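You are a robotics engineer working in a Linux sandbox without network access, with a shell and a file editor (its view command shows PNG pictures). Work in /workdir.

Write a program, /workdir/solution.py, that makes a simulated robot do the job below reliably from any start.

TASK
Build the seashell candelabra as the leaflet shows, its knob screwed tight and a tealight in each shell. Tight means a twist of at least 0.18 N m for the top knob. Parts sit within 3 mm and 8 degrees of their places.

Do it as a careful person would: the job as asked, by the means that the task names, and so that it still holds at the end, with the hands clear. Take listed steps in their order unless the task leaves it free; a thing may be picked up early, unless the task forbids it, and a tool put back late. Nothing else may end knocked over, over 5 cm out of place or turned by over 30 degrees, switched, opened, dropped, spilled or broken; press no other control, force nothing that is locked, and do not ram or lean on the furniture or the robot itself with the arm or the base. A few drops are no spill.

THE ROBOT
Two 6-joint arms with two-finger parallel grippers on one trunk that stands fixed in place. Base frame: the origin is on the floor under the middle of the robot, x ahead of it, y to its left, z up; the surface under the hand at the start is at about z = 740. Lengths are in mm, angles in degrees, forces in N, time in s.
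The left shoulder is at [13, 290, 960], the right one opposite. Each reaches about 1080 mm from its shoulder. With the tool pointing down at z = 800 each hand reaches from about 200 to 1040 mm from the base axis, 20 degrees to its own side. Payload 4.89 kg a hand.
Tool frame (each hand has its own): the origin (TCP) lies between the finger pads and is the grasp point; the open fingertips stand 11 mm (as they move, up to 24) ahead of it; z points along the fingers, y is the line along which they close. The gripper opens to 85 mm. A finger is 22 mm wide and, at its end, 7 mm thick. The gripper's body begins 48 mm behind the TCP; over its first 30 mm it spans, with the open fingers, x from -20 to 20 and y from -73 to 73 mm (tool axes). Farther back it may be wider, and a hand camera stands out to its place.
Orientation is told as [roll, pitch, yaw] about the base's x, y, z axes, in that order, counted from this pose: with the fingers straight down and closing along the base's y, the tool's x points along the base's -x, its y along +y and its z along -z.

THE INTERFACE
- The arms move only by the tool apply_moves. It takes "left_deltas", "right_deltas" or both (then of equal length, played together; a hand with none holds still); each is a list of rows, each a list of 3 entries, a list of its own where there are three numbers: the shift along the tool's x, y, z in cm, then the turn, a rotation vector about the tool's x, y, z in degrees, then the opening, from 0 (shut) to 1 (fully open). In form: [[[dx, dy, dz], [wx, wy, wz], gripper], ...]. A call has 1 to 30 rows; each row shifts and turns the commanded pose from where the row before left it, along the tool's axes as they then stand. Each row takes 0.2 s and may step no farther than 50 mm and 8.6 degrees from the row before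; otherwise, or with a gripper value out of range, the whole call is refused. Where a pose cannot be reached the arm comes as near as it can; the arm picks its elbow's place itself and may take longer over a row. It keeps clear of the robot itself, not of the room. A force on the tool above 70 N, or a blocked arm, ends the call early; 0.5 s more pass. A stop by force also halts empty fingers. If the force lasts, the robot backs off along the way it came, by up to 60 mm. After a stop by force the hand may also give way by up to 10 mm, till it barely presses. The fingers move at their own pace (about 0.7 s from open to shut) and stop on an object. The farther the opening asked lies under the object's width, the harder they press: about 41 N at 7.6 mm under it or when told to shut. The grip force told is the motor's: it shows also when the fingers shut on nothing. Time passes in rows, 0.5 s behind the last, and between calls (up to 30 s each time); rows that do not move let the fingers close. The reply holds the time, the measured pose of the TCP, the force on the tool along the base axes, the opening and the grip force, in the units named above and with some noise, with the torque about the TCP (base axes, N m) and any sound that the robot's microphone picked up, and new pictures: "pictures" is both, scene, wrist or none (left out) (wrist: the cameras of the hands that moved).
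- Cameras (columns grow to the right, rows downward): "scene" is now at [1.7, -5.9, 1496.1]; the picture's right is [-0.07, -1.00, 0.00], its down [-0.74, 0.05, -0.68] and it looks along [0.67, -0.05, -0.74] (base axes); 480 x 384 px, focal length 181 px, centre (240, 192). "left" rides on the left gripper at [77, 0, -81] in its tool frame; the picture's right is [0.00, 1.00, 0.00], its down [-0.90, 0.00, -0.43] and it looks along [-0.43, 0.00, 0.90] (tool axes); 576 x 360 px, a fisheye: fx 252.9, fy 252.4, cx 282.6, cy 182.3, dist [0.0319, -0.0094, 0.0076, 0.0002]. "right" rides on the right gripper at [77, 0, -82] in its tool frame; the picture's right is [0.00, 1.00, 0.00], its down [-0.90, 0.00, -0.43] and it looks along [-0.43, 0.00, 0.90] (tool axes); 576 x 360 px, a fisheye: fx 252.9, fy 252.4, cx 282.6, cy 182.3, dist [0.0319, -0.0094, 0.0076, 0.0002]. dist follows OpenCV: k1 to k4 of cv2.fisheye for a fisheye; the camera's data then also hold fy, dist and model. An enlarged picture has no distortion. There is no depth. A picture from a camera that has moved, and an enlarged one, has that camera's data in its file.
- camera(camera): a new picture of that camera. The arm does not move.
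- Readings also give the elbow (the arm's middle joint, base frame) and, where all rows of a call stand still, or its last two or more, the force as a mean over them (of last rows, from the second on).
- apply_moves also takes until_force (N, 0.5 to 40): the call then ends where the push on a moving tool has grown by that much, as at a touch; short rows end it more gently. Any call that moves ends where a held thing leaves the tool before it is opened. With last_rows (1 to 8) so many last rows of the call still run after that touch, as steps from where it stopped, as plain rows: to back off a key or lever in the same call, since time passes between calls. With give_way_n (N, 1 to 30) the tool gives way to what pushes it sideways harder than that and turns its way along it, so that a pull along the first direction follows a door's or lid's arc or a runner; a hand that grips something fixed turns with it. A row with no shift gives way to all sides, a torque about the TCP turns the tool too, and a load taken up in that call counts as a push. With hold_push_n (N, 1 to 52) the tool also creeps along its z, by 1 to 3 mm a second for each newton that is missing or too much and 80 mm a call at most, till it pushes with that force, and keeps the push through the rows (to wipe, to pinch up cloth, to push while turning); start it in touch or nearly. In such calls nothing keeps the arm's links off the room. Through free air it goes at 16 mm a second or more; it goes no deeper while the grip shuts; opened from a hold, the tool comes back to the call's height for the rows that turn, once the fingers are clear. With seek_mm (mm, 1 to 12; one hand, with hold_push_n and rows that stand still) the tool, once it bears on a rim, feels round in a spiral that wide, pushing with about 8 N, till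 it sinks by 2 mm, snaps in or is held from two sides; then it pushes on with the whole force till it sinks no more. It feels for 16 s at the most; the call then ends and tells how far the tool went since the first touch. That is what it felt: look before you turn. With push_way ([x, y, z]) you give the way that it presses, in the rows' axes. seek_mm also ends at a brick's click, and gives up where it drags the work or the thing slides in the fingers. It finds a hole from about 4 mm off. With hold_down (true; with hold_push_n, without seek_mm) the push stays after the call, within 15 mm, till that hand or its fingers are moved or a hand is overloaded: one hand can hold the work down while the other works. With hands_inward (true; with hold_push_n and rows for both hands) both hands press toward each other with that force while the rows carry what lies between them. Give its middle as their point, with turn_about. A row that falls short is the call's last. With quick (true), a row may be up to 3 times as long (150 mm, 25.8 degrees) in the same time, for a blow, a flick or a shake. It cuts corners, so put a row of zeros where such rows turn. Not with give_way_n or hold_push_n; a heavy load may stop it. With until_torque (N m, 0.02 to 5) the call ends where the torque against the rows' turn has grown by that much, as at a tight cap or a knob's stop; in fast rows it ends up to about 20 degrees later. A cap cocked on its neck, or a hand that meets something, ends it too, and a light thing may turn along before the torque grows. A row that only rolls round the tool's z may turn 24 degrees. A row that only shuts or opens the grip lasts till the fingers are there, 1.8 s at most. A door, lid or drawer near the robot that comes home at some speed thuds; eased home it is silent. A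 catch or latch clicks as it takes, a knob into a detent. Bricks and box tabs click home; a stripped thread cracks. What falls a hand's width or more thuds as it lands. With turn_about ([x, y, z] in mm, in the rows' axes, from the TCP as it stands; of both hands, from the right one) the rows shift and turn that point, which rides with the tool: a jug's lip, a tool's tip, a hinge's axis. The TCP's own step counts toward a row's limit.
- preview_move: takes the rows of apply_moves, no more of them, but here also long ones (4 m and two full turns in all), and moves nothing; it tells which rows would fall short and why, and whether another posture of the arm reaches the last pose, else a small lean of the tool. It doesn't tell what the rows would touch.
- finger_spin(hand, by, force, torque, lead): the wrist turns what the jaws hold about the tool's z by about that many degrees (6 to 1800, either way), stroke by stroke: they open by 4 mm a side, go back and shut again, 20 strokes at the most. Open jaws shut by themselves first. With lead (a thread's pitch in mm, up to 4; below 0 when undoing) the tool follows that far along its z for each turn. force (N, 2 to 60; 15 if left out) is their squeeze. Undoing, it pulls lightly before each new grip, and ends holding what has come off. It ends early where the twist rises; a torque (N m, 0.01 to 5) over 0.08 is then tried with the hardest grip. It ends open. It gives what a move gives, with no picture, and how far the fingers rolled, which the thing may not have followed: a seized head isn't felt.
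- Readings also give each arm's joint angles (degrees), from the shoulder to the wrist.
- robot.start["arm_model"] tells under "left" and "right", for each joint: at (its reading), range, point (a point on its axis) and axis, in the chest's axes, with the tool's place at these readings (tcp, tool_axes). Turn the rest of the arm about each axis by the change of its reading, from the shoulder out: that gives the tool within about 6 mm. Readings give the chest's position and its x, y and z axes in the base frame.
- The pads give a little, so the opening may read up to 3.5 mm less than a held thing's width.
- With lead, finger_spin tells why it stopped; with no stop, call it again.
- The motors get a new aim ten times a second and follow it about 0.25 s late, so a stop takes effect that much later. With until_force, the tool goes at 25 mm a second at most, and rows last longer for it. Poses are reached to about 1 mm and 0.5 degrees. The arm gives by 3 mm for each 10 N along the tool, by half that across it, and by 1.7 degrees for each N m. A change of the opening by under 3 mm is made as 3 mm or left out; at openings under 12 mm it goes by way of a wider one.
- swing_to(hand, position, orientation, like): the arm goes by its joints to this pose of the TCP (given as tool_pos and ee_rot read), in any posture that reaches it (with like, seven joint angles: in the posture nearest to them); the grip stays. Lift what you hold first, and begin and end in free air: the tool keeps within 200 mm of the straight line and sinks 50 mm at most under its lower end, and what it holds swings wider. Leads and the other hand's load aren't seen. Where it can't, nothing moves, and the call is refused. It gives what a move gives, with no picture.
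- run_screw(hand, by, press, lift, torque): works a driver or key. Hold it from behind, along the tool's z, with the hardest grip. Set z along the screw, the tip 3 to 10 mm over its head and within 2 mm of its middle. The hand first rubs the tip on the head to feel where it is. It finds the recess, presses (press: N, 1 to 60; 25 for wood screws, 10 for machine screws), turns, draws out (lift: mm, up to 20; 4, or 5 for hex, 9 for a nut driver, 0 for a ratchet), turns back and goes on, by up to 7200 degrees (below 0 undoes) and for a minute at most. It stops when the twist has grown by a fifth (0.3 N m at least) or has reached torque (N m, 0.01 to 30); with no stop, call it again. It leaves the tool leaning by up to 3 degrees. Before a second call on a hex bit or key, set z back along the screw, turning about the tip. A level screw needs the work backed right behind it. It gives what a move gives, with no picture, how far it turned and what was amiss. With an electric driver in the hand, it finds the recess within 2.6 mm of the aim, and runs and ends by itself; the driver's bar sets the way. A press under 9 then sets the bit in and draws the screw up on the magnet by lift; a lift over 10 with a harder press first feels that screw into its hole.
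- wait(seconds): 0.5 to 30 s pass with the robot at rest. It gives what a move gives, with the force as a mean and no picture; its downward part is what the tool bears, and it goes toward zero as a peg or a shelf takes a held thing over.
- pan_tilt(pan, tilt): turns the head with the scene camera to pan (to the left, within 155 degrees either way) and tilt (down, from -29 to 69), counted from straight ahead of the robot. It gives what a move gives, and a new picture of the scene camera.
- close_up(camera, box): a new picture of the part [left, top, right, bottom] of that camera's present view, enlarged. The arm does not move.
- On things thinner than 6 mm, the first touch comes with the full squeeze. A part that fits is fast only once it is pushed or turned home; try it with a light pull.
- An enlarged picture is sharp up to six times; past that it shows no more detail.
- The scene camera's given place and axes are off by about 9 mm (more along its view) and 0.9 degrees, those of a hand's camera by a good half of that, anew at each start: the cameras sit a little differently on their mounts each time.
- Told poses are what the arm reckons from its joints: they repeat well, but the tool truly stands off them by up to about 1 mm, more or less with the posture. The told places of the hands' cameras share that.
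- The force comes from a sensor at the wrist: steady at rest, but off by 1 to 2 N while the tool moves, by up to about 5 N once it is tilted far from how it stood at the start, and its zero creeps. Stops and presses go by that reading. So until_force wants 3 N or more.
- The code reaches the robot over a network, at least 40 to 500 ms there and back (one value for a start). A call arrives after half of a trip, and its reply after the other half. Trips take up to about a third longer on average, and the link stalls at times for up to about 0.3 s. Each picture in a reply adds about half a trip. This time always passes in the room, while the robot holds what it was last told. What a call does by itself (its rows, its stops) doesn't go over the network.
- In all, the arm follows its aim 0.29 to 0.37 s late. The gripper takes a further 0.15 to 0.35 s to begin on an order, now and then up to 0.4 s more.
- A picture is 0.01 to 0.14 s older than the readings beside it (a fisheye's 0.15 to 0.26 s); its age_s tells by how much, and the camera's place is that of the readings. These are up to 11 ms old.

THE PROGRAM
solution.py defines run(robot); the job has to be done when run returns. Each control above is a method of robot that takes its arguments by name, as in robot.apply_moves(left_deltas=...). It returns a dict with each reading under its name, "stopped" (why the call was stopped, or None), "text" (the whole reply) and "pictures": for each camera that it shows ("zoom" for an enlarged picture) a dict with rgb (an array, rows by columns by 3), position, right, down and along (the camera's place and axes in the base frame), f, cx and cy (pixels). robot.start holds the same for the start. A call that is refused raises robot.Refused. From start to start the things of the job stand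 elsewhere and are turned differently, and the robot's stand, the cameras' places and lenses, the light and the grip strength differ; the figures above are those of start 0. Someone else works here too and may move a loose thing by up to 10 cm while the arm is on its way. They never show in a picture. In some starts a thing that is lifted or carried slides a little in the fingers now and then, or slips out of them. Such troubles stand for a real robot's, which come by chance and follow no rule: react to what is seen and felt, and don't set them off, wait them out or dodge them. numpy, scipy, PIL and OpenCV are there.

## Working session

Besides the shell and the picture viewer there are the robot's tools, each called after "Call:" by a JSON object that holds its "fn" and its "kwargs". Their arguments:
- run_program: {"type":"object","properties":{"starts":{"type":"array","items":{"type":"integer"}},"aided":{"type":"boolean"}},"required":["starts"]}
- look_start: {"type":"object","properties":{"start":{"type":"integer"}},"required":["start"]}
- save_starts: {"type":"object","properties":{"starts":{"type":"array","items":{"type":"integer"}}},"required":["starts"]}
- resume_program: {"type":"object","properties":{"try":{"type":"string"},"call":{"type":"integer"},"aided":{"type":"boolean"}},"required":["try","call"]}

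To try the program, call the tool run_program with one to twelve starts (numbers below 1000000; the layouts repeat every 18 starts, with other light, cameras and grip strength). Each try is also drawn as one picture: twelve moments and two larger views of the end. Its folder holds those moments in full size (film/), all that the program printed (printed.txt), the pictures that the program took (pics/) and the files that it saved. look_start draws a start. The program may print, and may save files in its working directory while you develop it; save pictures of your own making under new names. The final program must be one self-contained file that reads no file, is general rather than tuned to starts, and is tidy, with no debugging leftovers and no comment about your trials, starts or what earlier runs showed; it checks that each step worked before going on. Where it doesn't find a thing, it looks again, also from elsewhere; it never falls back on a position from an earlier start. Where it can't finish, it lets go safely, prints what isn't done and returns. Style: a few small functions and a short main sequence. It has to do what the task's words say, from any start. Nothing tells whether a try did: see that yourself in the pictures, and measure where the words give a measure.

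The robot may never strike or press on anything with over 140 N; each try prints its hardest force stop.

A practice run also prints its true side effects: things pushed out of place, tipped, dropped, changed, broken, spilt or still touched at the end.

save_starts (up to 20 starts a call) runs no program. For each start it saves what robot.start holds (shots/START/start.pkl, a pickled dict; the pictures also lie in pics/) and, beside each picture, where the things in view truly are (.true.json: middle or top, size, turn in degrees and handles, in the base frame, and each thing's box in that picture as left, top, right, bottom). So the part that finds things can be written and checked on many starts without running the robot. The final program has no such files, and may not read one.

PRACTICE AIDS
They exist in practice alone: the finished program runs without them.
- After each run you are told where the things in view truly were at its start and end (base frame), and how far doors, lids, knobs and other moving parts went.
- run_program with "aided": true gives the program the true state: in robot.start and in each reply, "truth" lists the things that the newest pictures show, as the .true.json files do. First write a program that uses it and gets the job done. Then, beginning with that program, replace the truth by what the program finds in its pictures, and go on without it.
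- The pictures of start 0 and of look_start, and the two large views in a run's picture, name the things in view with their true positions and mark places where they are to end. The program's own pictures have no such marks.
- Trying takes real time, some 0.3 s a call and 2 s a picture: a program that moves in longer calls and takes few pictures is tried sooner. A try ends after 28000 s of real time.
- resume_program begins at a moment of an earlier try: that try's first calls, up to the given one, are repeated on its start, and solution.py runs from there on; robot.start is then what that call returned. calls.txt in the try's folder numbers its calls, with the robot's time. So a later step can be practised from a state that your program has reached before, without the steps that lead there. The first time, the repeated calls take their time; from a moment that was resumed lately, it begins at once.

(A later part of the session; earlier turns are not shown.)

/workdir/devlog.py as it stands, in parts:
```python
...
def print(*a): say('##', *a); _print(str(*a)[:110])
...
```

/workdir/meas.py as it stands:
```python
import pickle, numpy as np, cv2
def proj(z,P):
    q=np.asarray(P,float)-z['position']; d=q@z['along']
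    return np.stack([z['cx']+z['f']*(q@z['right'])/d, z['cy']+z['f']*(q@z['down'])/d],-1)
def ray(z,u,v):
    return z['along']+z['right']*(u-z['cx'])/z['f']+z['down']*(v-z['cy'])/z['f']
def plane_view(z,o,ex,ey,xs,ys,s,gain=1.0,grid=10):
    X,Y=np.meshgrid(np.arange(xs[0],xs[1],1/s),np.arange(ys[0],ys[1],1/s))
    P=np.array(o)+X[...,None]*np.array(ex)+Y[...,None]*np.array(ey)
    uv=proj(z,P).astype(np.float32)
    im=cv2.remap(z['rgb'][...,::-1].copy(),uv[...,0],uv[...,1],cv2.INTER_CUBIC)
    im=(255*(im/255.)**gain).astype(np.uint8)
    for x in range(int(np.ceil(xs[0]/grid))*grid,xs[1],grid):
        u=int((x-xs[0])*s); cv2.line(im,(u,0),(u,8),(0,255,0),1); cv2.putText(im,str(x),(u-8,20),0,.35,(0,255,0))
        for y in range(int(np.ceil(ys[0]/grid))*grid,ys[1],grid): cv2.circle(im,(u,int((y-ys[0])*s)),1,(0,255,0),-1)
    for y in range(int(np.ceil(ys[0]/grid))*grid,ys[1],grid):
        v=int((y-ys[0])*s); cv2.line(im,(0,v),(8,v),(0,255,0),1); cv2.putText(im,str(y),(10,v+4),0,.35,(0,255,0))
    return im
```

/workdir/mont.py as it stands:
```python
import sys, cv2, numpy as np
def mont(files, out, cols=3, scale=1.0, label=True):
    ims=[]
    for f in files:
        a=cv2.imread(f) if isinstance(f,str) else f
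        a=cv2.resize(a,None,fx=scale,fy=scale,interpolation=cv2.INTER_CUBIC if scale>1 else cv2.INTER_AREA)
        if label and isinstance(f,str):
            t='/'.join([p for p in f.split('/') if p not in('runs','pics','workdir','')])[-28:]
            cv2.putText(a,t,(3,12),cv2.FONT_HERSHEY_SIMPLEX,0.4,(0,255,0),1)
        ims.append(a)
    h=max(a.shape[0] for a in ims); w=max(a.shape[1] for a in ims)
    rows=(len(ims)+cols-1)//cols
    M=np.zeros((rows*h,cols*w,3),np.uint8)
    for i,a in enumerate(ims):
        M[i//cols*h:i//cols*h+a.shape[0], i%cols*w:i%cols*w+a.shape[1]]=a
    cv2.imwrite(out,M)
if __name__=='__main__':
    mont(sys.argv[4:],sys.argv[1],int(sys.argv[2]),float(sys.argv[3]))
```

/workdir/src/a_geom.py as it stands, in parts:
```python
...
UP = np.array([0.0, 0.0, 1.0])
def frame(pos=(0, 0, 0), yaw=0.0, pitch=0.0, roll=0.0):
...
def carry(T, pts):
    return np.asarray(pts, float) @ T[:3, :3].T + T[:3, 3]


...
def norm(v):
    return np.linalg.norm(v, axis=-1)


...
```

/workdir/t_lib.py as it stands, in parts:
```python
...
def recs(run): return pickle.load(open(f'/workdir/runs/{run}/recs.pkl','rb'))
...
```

```bash
cd /workdir && for d in runs/018_start{3,6,7,10,12,13,14,0,8,11}; do echo == $d; awk '/step (9|10|11|12) /{p=1} /step 13 /{p=0} p' $d/printed.txt | grep -E "step|load|locate arm|ease|##" | cut -c1-260; done | head -150
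```

```text
== runs/018_start3
[ 685|1200] step 9 purple shell at [ 870.8 -320.2] right (0, 180) tilt 0 cost 1.2 
[ 715|1224]   load 0.30>0.76 SLID d [ 2.9 -0.9 -0.3] pitch 3.4 | err [ 0.6 -0.1  1.6] yaw -1 tilt 4
[ 715|1224]   locate arm 0.53 d [ 0.4 -0.8  0. ] -0.0 | err [-0.5 -0.3  0. ] yaw -0 tilt 0
[ 727|1248]   ease side [1.2 0.2] 5.1[1,0,1]! 5.1[3,0,2] 4.8[1,0,2] 2.0!
[ 740|1261] step 10 orange shell at [700.9  34.4] left (3, 270) tilt 30 cost 4.9 restage [580.  40.]
[ 769|1289]   ease side [0.7 0.3] 2.8 0.1!
[ 777|1299] step 10 orange shell at [579.9  40.5] right (0, 180) tilt 0 cost 0.2 
[ 802|1324]   load 0.76>0.75  d [-0.  -0.   0.2] pitch -0.4 | err [1.  0.5 0.2] yaw -1 tilt 0
[ 802|1324]   locate arm 0.70 d [0.6 0.  0. ] 0.0 | err [-0.5 -0.8  0. ] yaw -0 tilt 0
[ 818|1371]   ease side [1. 1.] 4.8! 5.2[2,2,3] 4.4[1,1,4] 1.3[1,3,1] 1.0[0,1,1] -0.2!
[ 826|1387] step 11 pink shell at [ 958.4 -391.1] right (0, -20) tilt 30 cost 3.6 restage [ 580. -240.]
[ 857|1417]   ease side [ 0.2 -0.4] 3.7 0.9!
[ 865|1425] step 11 pink shell at [ 582.3 -239.8] left (0, 0) tilt 20 cost 1.0 
[ 896|1458]   load 0.67>0.69 SLID d [ 1.9 -0.6 -0.5] pitch 0.1 | err [ 0.7 -0.2  0.4] yaw -0 tilt 0
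[ 896|1458]   locate arm 0.66 d [ 0.1 -0.1  0. ] -0.0 | err [ 0.3 -0.   0. ] yaw -0 tilt 0
[ 903|1470]   ease side [ 0.  -0.1] -0.6[0,1,1]!
[ 917|1487] step 12 white shell at [ 858.  -415.3] right (3, 270) tilt 30 cost 4.8 
[ 941|1512]   load 0.64>0.66 SLID d [-0.3  0.1  0.6] pitch -0.0 | err [0.3 0.1 0.3] yaw -1 tilt 0
[ 941|1512]   locate arm 0.72 d [-0.4  0.6  0. ] 0.0 | err [-0.1  0.9  0. ] yaw 1 tilt 0
[ 953|1548]   ease side [-0.4 -1. ] 6.0[-1,-2,1]! 5.8[-1,-1,2] 5.8[0,-2,2] 0.2[1,0,2]!
== runs/018_start6
[ 681|1175] step 9 purple shell at [ 549.9 -223.8] left (0, 180) tilt 0 cost 0.6 
[ 706|1193]   load 0.75>0.77 SLID d [ 0.2 -0.   0.5] pitch -0.0 | err [ 0.  -0.5  0.9] yaw -0 tilt 0
[ 706|1193]   locate arm 0.72 d [ 0.7 -0.2  0. ] 0.0 | err [-0.6 -0.4  0. ] yaw -0 tilt 0
[ 714|1203]   ease side [0.6 0.3] 0.4[1,0,2]!
[ 727|1215] step 10 orange shell at [ 805.1 -323. ] right (0, 180) tilt 0 cost 0.2 
[ 747|1231]   load 0.72>0.74 SLID d [ 0.1  0.7 -0.5] pitch -0.5 | err [0.4 0.7 0.1] yaw -0 tilt 0
[ 747|1231]   locate arm 0.64 d [ 0.2 -0.   0. ] -0.0 | err [-0.4 -1.1  0. ] yaw -0 tilt 0
[ 760|1257]   ease side [0.2 1.1] 5.5! 5.2[0,2,1] 5.2[0,2,1] 0.1[0,2,1]!
[ 769|1268] step 11 pink shell at [ 639. -422.] right (0, 0) tilt 0 cost 0.0 
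[ 788|1284]   load 0.76>0.76 SLID d [ 0.7 -0.1 -1. ] pitch -1.5 | err [ 0.9  0.1 -0.2] yaw -0 tilt 0
[ 788|1284]   locate arm 0.66 d [-0.1 -0.7  0. ] -0.0 | err [ 0.2 -1.1  0. ] yaw 1 tilt 0
[ 796|1297]   ease side [-0.2  0.2] -0.6!
[ 805|1311] step 12 white shell at [ 833.9 -219.3] right (0, 0) tilt 0 cost 0.1 
[ 828|1336]   load 0.81>0.83 SLID d [ 0.1  1.3 -1. ] pitch -1.6 | err [-0.1  1.2 -0.4] yaw 0 tilt 0
[ 828|1336]   locate arm 0.69 d [0.9 0.  0. ] -0.0 | err [0.4 0.4 0. ] yaw 1 tilt 0
[ 836|1351]   ease side [0.2 0.1] -0.9[0,0,1]!
== runs/018_start7
[ 605|1088] step 9 purple shell at [ 408.9 -176.3] left (0, 180) tilt 0 cost 1.9 
[ 626|1104]   load 0.70>0.74 SLID d [ 0.7  0.  -0.3] pitch -0.5 | err [1.4 0.1 0.2] yaw 1 tilt 0
[ 626|1105]   locate arm 0.45 d [ 0.  -0.4  0. ] 0.0 | err [ 0.4 -0.2  0. ] yaw 1 tilt 0
[ 632|1113]   ease side [ 0.6 -0.3] -0.3[1,0,1]!
[ 644|1124] step 10 orange shell at [ 731.7 -411.2] right (0, 160) tilt 20 cost 3.2 
[ 664|1138]   load 0.63>0.76 SLID d [0.5 1.4 0.7] pitch -3.9 | err [0.6 1.8 2.6] yaw -1 tilt 5
[ 664|1139]   locate arm 0.65 d [ 1.7 -1.4  0. ] 0.0 | err [ 2.  -2.3  0. ] yaw -0 tilt 0
[ 678|1163]   ease side [0. 0.] 7.5! 7.4[0,0,4] 7.4[-1,0,6] 7.4[-1,0,9] 7.3[-2,-1,14] 7.3[0,2,14] 7.3[0,-1,14]
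[ 682|1168]   load 0.74>0.75 SLID d [ 0.6  1.6 -1.5] pitch -1.1 | err [ 1.6  2.4 -0.3] yaw -1 tilt 4
[ 682|1168]   locate arm 0.68 d [ 0.1 -0.1  0. ] -0.0 | err [ 1.1 -1.3  0. ] yaw -1 tilt 0
[ 695|1189]   ease side [-0.1  0.2] 5.8! 5.8[-1,0,3] 5.8[1,0,5] 5.8[-2,0,9] 5.8[0,0,8] 5.8[-1,-1,13]
[ 698|1194]   load 0.73>0.73  d [ 0.3  0.7 -0.6] pitch -0.4 | err [ 1.1  2.5 -0.1] yaw -1 tilt 4
[ 698|1194]   locate arm 0.69 d [-0.3  0.   0. ] -0.0 | err [ 0.8 -2.3  0. ] yaw -1 tilt 0
[ 712|1215]   ease side [ 0.4 -0.5] 5.9! 6.0[0,0,3] 6.0[0,0,6] 6.0[-1,0,8] 6.0[-2,-1,13] 6.0[0,-1,13]
[ 715|1220]   load 0.73>0.72  d [ 0.3  1.  -0.8] pitch -0.6 | err [0.9 2.1 0.2] yaw -1 tilt 4
[ 715|1220]   locate arm 0.67 d [ 0.1 -0.1  0. ] 0.0 | err [ 0.9 -2.4  0. ] yaw -1 tilt 0
[ 727|1240]   ease side [ 0.3 -0.3] 5.6! 5.6[0,0,3] 5.6[-1,0,6] 5.6[-1,-1,8] 5.6[0,1,13]
[ 730|1245]   load 0.75>0.73  d [ 0.3  0.7 -0.7] pitch -0.4 | err [1.3 2.2 0.6] yaw -1 tilt 4
[ 730|1245]   locate arm 0.67 d [0.1 0.  0. ] -0.0 | err [ 0.9 -2.4  0. ] yaw -1 tilt 0
[ 750|1285]   ease side [0.1 2.3] 5.7! 5.7[0,0,3] 5.7[-1,-1,6] 5.7[-1,-1,8] 4.1[-2,-1,13] 3.5[1,4,7] 2.8[-1,3,7] -1.1[2,4,1] -1.3 -1.5[0,0,1]!
== runs/018_start10
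[ 749|1237] step 9 purple shell at [ 968.5 -352.7] right (0, 160) tilt 0 cost 9.6 
[ 772|1256]   load 0.75>0.76 SLID d [ 0.7 -0.4 -0.4] pitch -1.2 | err [ 1.  -0.9 -0.2] yaw -1 tilt 0
[ 772|1256]   locate arm 0.55 d [ 0.6 -0.4  0. ] 0.0 | err [-0.7 -0.5  0. ] yaw -0 tilt 0
[ 786|1278]   ease side [ 1.  -0.7] 4.4[1,-1,1]! 4.5[2,-3,2] 4.2[1,-1,2] -0.6[0,0,1]!
[ 796|1288] step 10 orange shell at [ 633. -238.] right (0, 180) tilt 0 cost 1.0 
[ 824|1313]   load 0.74>0.78 SLID d [ 0.1  0.7 -0.1] pitch -0.9 | err [-0.3  0.6  0. ] yaw 0 tilt 0
[ 824|1313]   locate arm 0.61 d [-0.2 -0.7  0. ] -0.0 | err [-0.9 -1.2  0. ] yaw -0 tilt 0
[ 838|1342]   ease side [1.  0.3] 5.7! 6.0[3,1,2] 5.4[1,1,3] 0.5[0,1,2]!
[ 849|1357] step 11 pink shell at [ 737.5 -234.9] right (3, 90) tilt 20 cost 3.7 
[ 875|1386]   load 0.62>0.70 SLID d [ 0.3  1.3 -0. ] pitch -0.5 | err [-0.2  2.2 -0.1] yaw -0 tilt 0
[ 875|1386]   locate arm 0.75 d [ 0.4 -0.4  0. ] -0.0 | err [ 0.2 -0.4  0. ] yaw -0 tilt 0
[ 893|1430]   ease side [-0.8  1.1] 5.7[0,1,1]! 5.7[-3,2,3] 5.6[0,2,4] 4.6[-1,2,4] 1.1 0.1!
[ 902|1444] step 12 white shell at [ 778.8 -348.1] right (0, 180) tilt 0 cost 0.2 
[ 926|1467]   load 0.59>0.80 SLID d [-0.4 -2.  -0.4] pitch 1.9 | err [ 0.1 -0.5  0.8] yaw -2 tilt 3
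[ 926|1468]   locate arm 0.65 d [0.2 0.1 0. ] 0.0 | err [0.4 0.7 0. ] yaw 1 tilt 0
[ 940|1501]   ease side [ 0.2 -1.5] 5.4! 5.8[0,-3,2] 5.4[0,-1,2] -0.3!
== runs/018_start12
[ 702|1197] step 9 purple shell at [ 621.1 -323.3] right (0, 180) tilt 0 cost 0.7 
[ 722|1212]   load 0.71>0.71  d [ 0.1 -0.   0.1] pitch -1.3 | err [ 0.7  0.7 -0.5] yaw -1 tilt 0
[ 722|1212]   locate arm 0.60 d [-0.2  0.4  0. ] 0.0 | err [-0.3  1.3  0. ] yaw 0 tilt 0
[ 734|1230]   ease side [ 1.5 -0.3] 5.1! 4.8[2,0,1] 3.3[1,0,1] 0.1!
[ 746|1241] step 10 orange shell at [465.9 -53.7] right (0, 180) tilt 0 cost 0.8 
[ 769|1258]   load 0.68>0.72 SLID d [ 0.3  1.  -0.5] pitch -0.7 | err [ 0.7  1.6 -1.3] yaw 0 tilt 0
[ 769|1258]   locate arm 0.65 d [-0.1 -0.2  0. ] -0.0 | err [ 0.2 -0.7  0. ] yaw 0 tilt 0
[ 784|1288]   ease side [-0.3  1.6] 5.3! 5.4[-1,3,3] 4.8[-1,2,3] 2.6[-1,2,4] 1.9[3,2,1] 0.6 -0.3!
[ 796|1301] step 11 pink shell at [589.4  48.8] right (0, 0) tilt 0 cost 0.8 
[ 823|1327]   load 0.74>0.74 SLID d [ 0.9 -0.2 -0.3] pitch -0.4 | err [ 0.6 -0.1 -0.8] yaw 0 tilt 0
[ 823|1327]   locate arm 0.61 d [-0.1  0.   0. ] -0.0 | err [ 0.6 -0.2  0. ] yaw 0 tilt 0
[ 830|1338]   ease side [-0.3  0.4] -0.6!
[ 840|1352] step 12 white shell at [ 980.6 -277.3] right (0, 160) tilt 20 cost 5.6 restage [ 540. -160.]
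[ 875|1388]   ease side [1.2 0. ] 3.9 -0.3[0,0,2]!
[ 887|1400] step 12 white shell at [ 540.2 -161.2] right (0, 180) tilt 0 cost 0.0 
[ 911|1425]   load 0.72>0.74 SLID d [-0.1 -0.5 -0.5] pitch -1.7 | err [ 0.4 -1.1  0.4] yaw 0 tilt 1
[ 911|1425]   locate arm 0.62 d [-0.3 -0.1  0. ] 0.0 | err [0.1 0.2 0. ] yaw 0 tilt 0
[ 923|1452]   ease side [ 0.  -0.3] 5.4! 5.6[0,-3,2] 5.2[0,-2,2] -0.4[0,-1,1]!
== runs/018_start13
[ 746|1262] step 9 purple shell at [ 812.9 -202. ] right (0, 180) tilt 0 cost 0.6 
[ 769|1282]   load 0.71>0.72 SLID d [ 0.4 -0.1 -0.4] pitch -0.7 | err [ 0.7  0.4 -0.5] yaw 0 tilt 0
[ 769|1282]   locate arm 0.58 d [-0.3  0.4  0. ] 0.0 | err [-1.6 -0.2  0. ] yaw -0 tilt 0
[ 782|1304]   ease side [ 1.5 -0.1] 4.1! 4.5[3,1,1] 4.1[2,1,2] -0.4!
[ 791|1316] step 10 orange shell at [ 715.1 -222.7] right (0, 180) tilt 0 cost 0.3 
[ 808|1334]   load 0.70>0.74 SLID d [ 0.2  0.9 -0.3] pitch -0.7 | err [-0.5  1.3 -0.6] yaw -0 tilt 0
[ 808|1334]   locate arm 0.69 d [-1.4  0.7  0. ] -0.0 | err [-0.8  0.   0. ] yaw -0 tilt 0
[ 820|1360]   ease side [0.  1.4] 5.7[0,2,0]! 5.4[0,1,2] 5.3[0,1,2] 0.2[1,1,0]!
[ 828|1371] step 11 pink shell at [1039.2 -399.2] right (3, 270) tilt 40 cost 4.3 restage [ 620. -160.]
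[ 860|1402]   ease side [0.3 0.2] 3.7 0.3[1,0,2]!
[ 868|1411] step 11 pink shell at [ 621.3 -158. ] right (0, 0) tilt 20 cost 1.2 
[ 891|1434]   load 0.71>0.71 SLID d [ 0.8 -0.2 -0. ] pitch -0.3 | err [ 1.1  0.8 -0.3] yaw 0 tilt 1
[ 891|1434]   locate arm 0.50 d [-0.9  0.4  0. ] 0.0 | err [-0.1  0.6  0. ] yaw -0 tilt 0
[ 898|1446]   ease side [ 0.1 -0.2] -0.3[1,0,2]!
[ 907|1460] step 12 white shell at [ 818.3 -344.1] right (0, 0) tilt 20 cost 1.0 
[ 928|1483]   load 0.72>0.74 SLID d [0.3 1.  0.2] pitch 0.1 | err [-0.2  0.7 -0.1] yaw 1 tilt 0
[ 928|1483]   locate arm 0.74 d [0. 0. 0.] 0.0 | err [-0.2  0.4  0. ] yaw 1 tilt 0
[ 936|1497]   ease side [0.  0.2] 0.2!
== runs/018_start14
[ 626|1112] step 9 purple shell at [ 797.  -153.8] right (0, 140) tilt 20 cost 6.2 
[ 657|1137]   load 0.66>0.68 SLID d [ 0.6 -0.5 -0.1] pitch -0.5 | err [ 1.1 -1.1 -0.5] yaw 0 tilt 0
[ 657|1137]   locate arm 0.58 d [1.  0.1 0. ] 0.0 | err [0.2 0.3 0. ] yaw 0 tilt 0
[ 668|1154]   ease side [ 1. -1.] 4.6! 5.6[2,-2,2] 5.1[1,-1,3] 0.7[1,-1,-1]!
[ 680|1165] step 10 orange shell at [540.5 -17.9] right (0, 180) tilt 0 cost 0.3 
[ 702|1181]   load 0.72>0.74 SLID d [ 0.   0.9 -0.6] pitch -0.9 | err [ 0.3  0.8 -1.3] yaw -1 tilt 0
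[ 702|1181]   locate arm 0.73 d [ 1.7 -1.1  0. ] -0.0 | err [ 1.  -0.8  0. ] yaw -1 tilt 0
[ 719|1214]   ease side [0. 2.] 5.7[0,1,0]! 5.5[0,1,2] 5.5[0,2,2] 3.3[0,1,-1]! 3.5[0,3,1] 2.7 -0.9!
== runs/018_start0
[ 637|1131] step 9 purple shell at [1044.8 -489.6] right (0, 20) tilt 30 cost 4.6 restage [ 580. -280.]
[ 669|1154]   ease side [0.6 0.6] 2.0 0.3!
[ 679|1162] step 9 purple shell at [ 580.7 -279.4] left (0, 180) tilt 0 cost 0.0 
[ 702|1178]   load 0.74>0.75 SLID d [ 0.8 -0.  -0.3] pitch -0.8 | err [0.9 0.6 0.1] yaw -0 tilt 0
[ 702|1178]   locate arm 0.66 d [0.  0.8 0. ] 0.0 | err [-0.7  0.3  0. ] yaw 1 tilt 0
[ 716|1204]   ease side [1.5 0.2] 5.4! 5.5[2,0,3] 5.4[2,0,5] 2.8[3,0,1] 2.7[3,0,1] -0.4!
[ 724|1212] step 10 orange shell at [ 584.1 -159.2] left (0, 180) tilt 0 cost 1.2 
[ 751|1235]   load 0.75>0.82 SLID d [ 0.   1.2 -0.3] pitch -0.2 | err [ 0.4  0.4 -0.9] yaw -1 tilt 0
[ 751|1235]   locate arm 0.63 d [-0.1 -0.5  0. ] -0.0 | err [ 0.3 -1.8  0. ] yaw -0 tilt 0
[ 770|1276]   ease side [-0.5  1.6] 6.3! 6.0[0,1,2] 5.5! 5.8[0,3,2] 5.4[0,2,2] 3.5! 3.2[0,3,1] 3.0[-2,1,0] -0.2!
[ 783|1290] step 11 pink shell at [ 886.9 -448.9] right (0, 160) tilt 20 cost 3.7 
[ 811|1319]   load 0.76>0.79 SLID d [-0.6  0.2 -1. ] pitch -1.6 | err [-0.5 -0.  -1.1] yaw -0 tilt 1
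[ 811|1319]   locate arm 0.70 d [0.9 0.9 0. ] 0.0 | err [ 1.2 -0.2  0. ] yaw -0 tilt 0
[ 829|1364]   ease side [-1.4  0.5] 6.2! 6.0[-1,0,3] 5.2[-3,1,4] 5.0[-3,0,6] 4.0[-3,2,5] 0.8 0.7 -0.8!
== runs/018_start8
[ 684|1182] step 9 purple shell at [465.9 -49.1] right (0, -40) tilt 0 cost 5.2 
[ 706|1198]   load 0.73>0.71  d [ 0.5 -0.4  1.3] pitch -0.5 | err [-0.6 -0.1  0.4] yaw 1 tilt 1
[ 706|1198]   locate arm 0.61 d [-0.3  0.2  0. ] -0.0 | err [-0.7  0.1  0. ] yaw 1 tilt 0
[ 714|1206]   ease side [0.6 0.1] -0.2[0,0,1]!
[ 727|1218] step 10 orange shell at [ 678.5 -199.6] right (0, 180) tilt 0 cost 0.7 
[ 745|1232]   load 0.72>0.74 SLID d [-0.   0.5 -1. ] pitch -1.0 | err [-0.4  1.9 -0.5] yaw 1 tilt 1
[ 745|1232]   locate arm 0.71 d [-0.3  0.4  0. ] -0.0 | err [-0.4 -0.2  0. ] yaw 1 tilt 0
[ 756|1253]   ease side [-1.2  0.7] 5.8[0,1,1]! 5.3[0,2,2] 5.3[-1,2,2] -0.8[0,1,1]!
[ 767|1263] step 11 pink shell at [ 549.6 -185.5] left (0, 0) tilt 0 cost 0.4 
[ 794|1286]   load 0.74>0.76 SLID d [ 0.9  0.  -0.7] pitch -0.1 | err [ 1.3  0.1 -0.9] yaw 0 tilt 0
[ 794|1286]   locate arm 0.67 d [-0.3 -0.9  0. ] -0.0 | err [ 0.2 -0.2  0. ] yaw 1 tilt 0
```

```bash
cd /workdir && cat tmp/r.py; python3 - <<'E'
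from t_lib import *
R=recs('018_start7')
for i,r in enumerate(R):
    if i>40: print(i,r['tag'],r.get('kind'),r.get('peg'),round(r['result'][0],2))
E
python3 tmp/r.py 018_start7 46 47 49 51
```

```text
import sys; sys.path.insert(0,'/workdir')
from t_lib import *
R=recs(sys.argv[1])
if len(sys.argv)==2:
    print(' '.join(f"{i}:{r['tag']}/{r.get('kind','')[:3]}/{r['result'][0]:.2f}" for i,r in enumerate(R)))
else: mont([rdraw(R[int(i)]) for i in sys.argv[2:]],'/workdir/tmp/a.png',3,.85)
41 load None None 0.74
42 locate arm True 0.45
43 locate purple shell False 0.79
44 locate orange shell False 0.84
45 locate orange shell False 0.8
46 load None None 0.76
47 locate arm True 0.65
48 load None None 0.75
49 locate arm True 0.68
50 load None None 0.73
51 locate arm True 0.69
52 load None None 0.72
53 locate arm True 0.67
54 load None None 0.73
55 locate arm True 0.67
56 locate orange shell False 0.83
57 base None None 0.72
58 base None None 0.72
59 base None None 0.72
60 base None None 0.72
61 base None None 0.72
62 base None None 0.72
```

View /workdir/tmp/a.png

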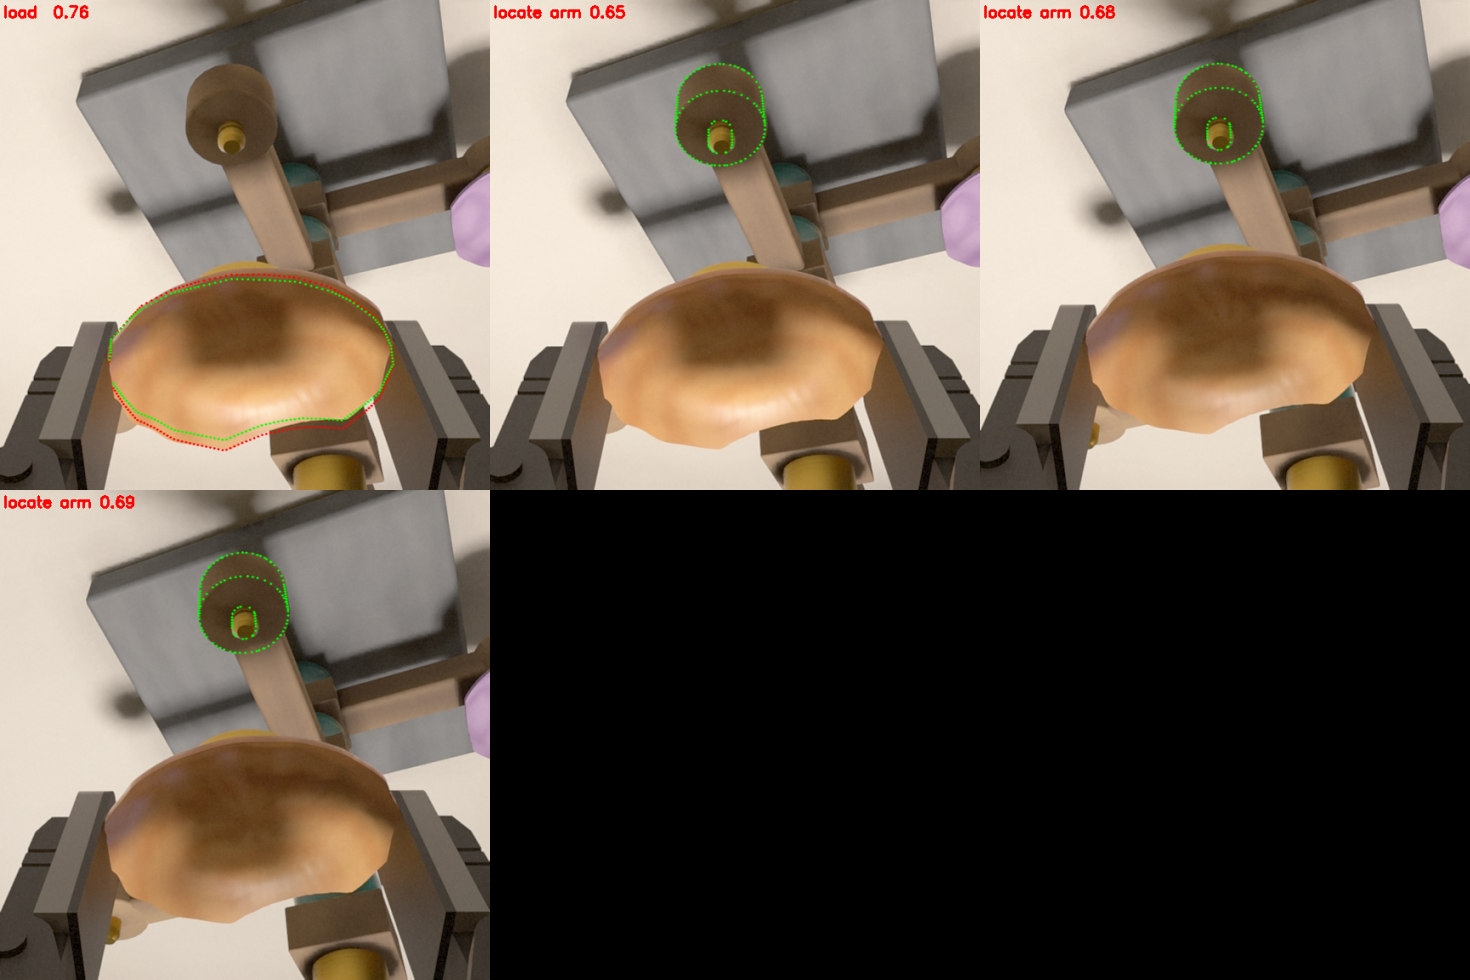

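```bash
cd /workdir && cat > tmp/q2.py <<'E'
import sys; sys.path.insert(0,'/workdir')
from t_lib import *
rows=[]
for d in sorted(glob.glob('runs/01[78]_start*')):
    R=recs(d[5:])
    for i,r in enumerate(R):
        if not r.get('peg'): continue
        T=r['result'][1]; c=carry(T,[-0.75,0,0])
        ts=[t for t in r['truth'] if 'arm' in t['name']]
        t=min(ts,key=lambda t:norm(np.array([*t['centre'][:2],t['foot_top_z'][0]])-c))
        Tt=frame([*t['centre'][:2],T[2,3]],t['yaw'])
        peg_t=carry(Tt,[43.25,0,15]); peg=carry(T,[42.5,0,15]); peg0=carry(r['T'],[42.5,0,15])
        eye=r['pose'][:3,3]; w=peg-eye; sl=np.degrees(np.arctan2(norm(w[:2]),-w[2])); w[2]=0; w/=norm(w); s=np.cross(UP,w)
        print(d[5:],i,'z',t['foot_top_z'],f'{T[2,3]:.1f}',f'slant {sl:.0f} err along {(peg-peg_t)@w:.1f} side {(peg-peg_t)@s:.1f} | prior {(peg0-peg_t)@w:.1f} {(peg0-peg_t)@s:.1f}', t['yaw'],t['tilt'])
print(t)
E
python3 tmp/q2.py
```

```text
017_start1 42 z [782.0, 805.0] 782.0 slant 24 err along 0.1 side 0.7 | prior 0.0 0.3 -177.0 0
017_start1 47 z [817.0, 840.0] 817.0 slant 36 err along 0.1 side -0.5 | prior 0.9 -0.0 -87.0 0
017_start1 52 z [852.0, 875.0] 852.0 slant 24 err along -0.5 side 1.1 | prior -0.6 0.9 3.0 0
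017_start1 56 z [887.0, 910.0] 887.0 slant 24 err along 0.5 side -1.3 | prior -0.4 -1.3 92.0 0
017_start2 40 z [782.0, 805.0] 782.0 slant 23 err along -0.2 side -0.9 | prior 0.4 0.1 174.0 0
017_start2 44 z [817.0, 840.0] 817.0 slant 22 err along -0.4 side -0.2 | prior 0.2 0.3 -96.0 0
017_start2 48 z [852.0, 875.0] 852.0 slant 23 err along 0.2 side 0.1 | prior 0.5 -1.1 -5.0 0
017_start2 52 z [887.0, 910.0] 887.0 slant 22 err along -0.4 side -0.1 | prior -0.4 0.1 84.0 0
017_start3 50 z [782.0, 805.0] 782.0 slant 23 err along 0.2 side -0.1 | prior -0.5 0.0 163.0 0
017_start3 56 z [817.0, 840.0] 817.0 slant 24 err along -0.1 side 0.3 | prior -0.5 0.9 -107.0 0
017_start3 61 z [852.0, 875.0] 852.0 slant 34 err along -0.5 side 0.1 | prior -0.8 0.0 -17.0 0
017_start4 40 z [782.0, 805.0] 782.0 slant 39 err along -1.6 side 0.2 | prior 1.1 0.7 180.0 0
017_start4 44 z [817.0, 840.0] 817.0 slant 23 err along -0.1 side 1.4 | prior 1.0 -0.9 -90.0 0
017_start4 49 z [852.0, 875.0] 852.0 slant 22 err along -1.4 side 0.3 | prior 0.6 0.8 0.0 0
017_start4 53 z [887.0, 910.0] 887.0 slant 22 err along -0.1 side 1.7 | prior 0.5 -0.1 89.0 0
018_start0 44 z [782.0, 805.0] 782.0 slant 23 err along 0.0 side -0.2 | prior -0.1 -1.0 179.0 0
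018_start0 49 z [817.0, 840.0] 817.0 slant 23 err along -1.1 side 0.1 | prior -0.6 -0.1 -90.0 0
018_start0 54 z [852.0, 875.0] 852.0 slant 35 err along -0.5 side 0.3 | prior -0.0 1.4 0.0 0
018_start10 44 z [782.0, 805.0] 782.0 slant 22 err along 0.3 side -0.4 | prior -0.4 -0.4 168.0 0
018_start10 49 z [817.0, 840.0] 817.0 slant 22 err along -0.6 side 0.8 | prior 0.1 0.6 -102.0 0
018_start10 54 z [852.0, 875.0] 852.0 slant 33 err along -0.4 side 0.5 | prior -0.0 1.0 -12.0 0
018_start10 59 z [887.0, 910.0] 887.0 slant 22 err along -0.1 side -0.4 | prior 0.1 -0.6 77.0 0
018_start11 48 z [782.0, 805.0] 782.0 slant 22 err along -1.1 side -0.9 | prior -0.9 -1.1 159.0 0
018_start11 53 z [817.0, 840.0] 817.0 slant 23 err along -0.5 side -0.6 | prior 0.5 0.8 -111.0 0
018_start11 58 z [852.0, 875.0] 852.0 slant 22 err along 0.3 side -0.3 | prior 1.0 0.8 -20.0 0
018_start12 44 z [782.0, 805.0] 782.0 slant 24 err along 0.1 side 1.0 | prior 0.4 0.7 164.0 0
018_start12 49 z [817.0, 840.0] 817.0 slant 24 err along 0.1 side -0.6 | prior 0.3 -0.6 -106.0 0
018_start12 54 z [852.0, 875.0] 852.0 slant 24 err along -0.2 side 0.2 | prior -0.0 0.2 -16.0 0
018_start12 61 z [887.0, 910.0] 887.0 slant 25 err along 0.5 side -0.2 | prior 0.4 0.1 74.0 0
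018_start13 46 z [782.0, 805.0] 782.0 slant 23 err along -0.8 side -0.5 | prior -0.4 -0.8 165.0 0
018_start13 51 z [817.0, 840.0] 817.0 slant 23 err along 0.6 side 0.9 | prior 0.2 -0.7 -105.0 0
018_start13 58 z [852.0, 875.0] 852.0 slant 35 err along -1.0 side 0.5 | prior -0.1 0.3 -15.0 0
018_start13 63 z [887.0, 910.0] 887.0 slant 35 err along -0.4 side 0.9 | prior -0.4 1.0 74.0 0
018_start14 42 z [782.0, 805.0] 782.0 slant 37 err along 0.8 side 0.6 | prior 0.1 -0.1 179.0 0
018_start14 47 z [817.0, 840.0] 817.0 slant 24 err along -0.1 side -0.6 | prior 1.0 1.1 -90.0 0
018_start3 43 z [782.0, 805.0] 782.0 slant 24 err along 0.4 side -0.1 | prior -0.3 0.4 163.0 0
018_start3 50 z [817.0, 840.0] 817.0 slant 23 err along -0.2 side 0.5 | prior -0.5 1.1 -107.0 0
018_start3 57 z [852.0, 875.0] 852.0 slant 35 err along -0.4 side -0.3 | prior -0.6 -0.3 -17.0 0
018_start3 62 z [887.0, 910.0] 887.0 slant 40 err along -0.8 side 0.1 | prior -0.2 -0.4 72.0 0
018_start6 42 z [782.0, 805.0] 782.0 slant 23 err along 0.2 side -0.3 | prior -0.5 -0.3 174.0 0
018_start6 47 z [817.0, 840.0] 817.0 slant 24 err along -0.4 side 0.4 | prior -0.4 0.6 -96.0 0
018_start6 52 z [852.0, 875.0] 852.0 slant 24 err along -0.4 side -0.5 | prior -0.5 0.2 -7.0 0
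018_start6 57 z [887.0, 910.0] 887.0 slant 24 err along -0.3 side 0.2 | prior -0.4 1.1 83.0 0
018_start7 42 z [782.0, 805.0] 782.0 slant 21 err along 1.1 side -0.6 | prior 1.1 -0.2 -180.0 0
018_start7 47 z [817.0, 840.0] 817.0 slant 35 err along -1.0 side -2.0 | prior -0.1 0.1 -89.0 0
018_start7 49 z [817.0, 840.0] 817.0 slant 32 err along -0.6 side -0.1 | prior -0.6 0.0 -88.0 0
018_start7 51 z [817.0, 840.0] 817.0 slant 32 err along -1.6 side -0.1 | prior -1.6 -0.4 -88.0 0
018_start7 53 z [817.0, 840.0] 817.0 slant 32 err along -1.7 side -0.2 | prior -1.6 -0.1 -88.0 0
018_start7 55 z [817.0, 840.0] 817.0 slant 32 err along -1.7 side -0.3 | prior -1.7 -0.2 -88.0 0
018_start8 43 z [782.0, 805.0] 782.0 slant 23 err along -0.2 side 0.2 | prior -0.5 0.1 -178.0 0
018_start8 48 z [817.0, 840.0] 817.0 slant 24 err along 0.5 side 0.1 | prior 0.1 -0.2 -88.0 0
018_start8 53 z [852.0, 875.0] 852.0 slant 23 err along -0.6 side 0.2 | prior -0.3 1.1 2.0 0
{'name': 'driftwood arm', 'centre': [647.0, -12.0, 863.0], 'size': [114.0, 30.0, 23.0], 'yaw': 2.0, 'tilt': 0, 'foot_top_z': [852.0, 875.0]}
```

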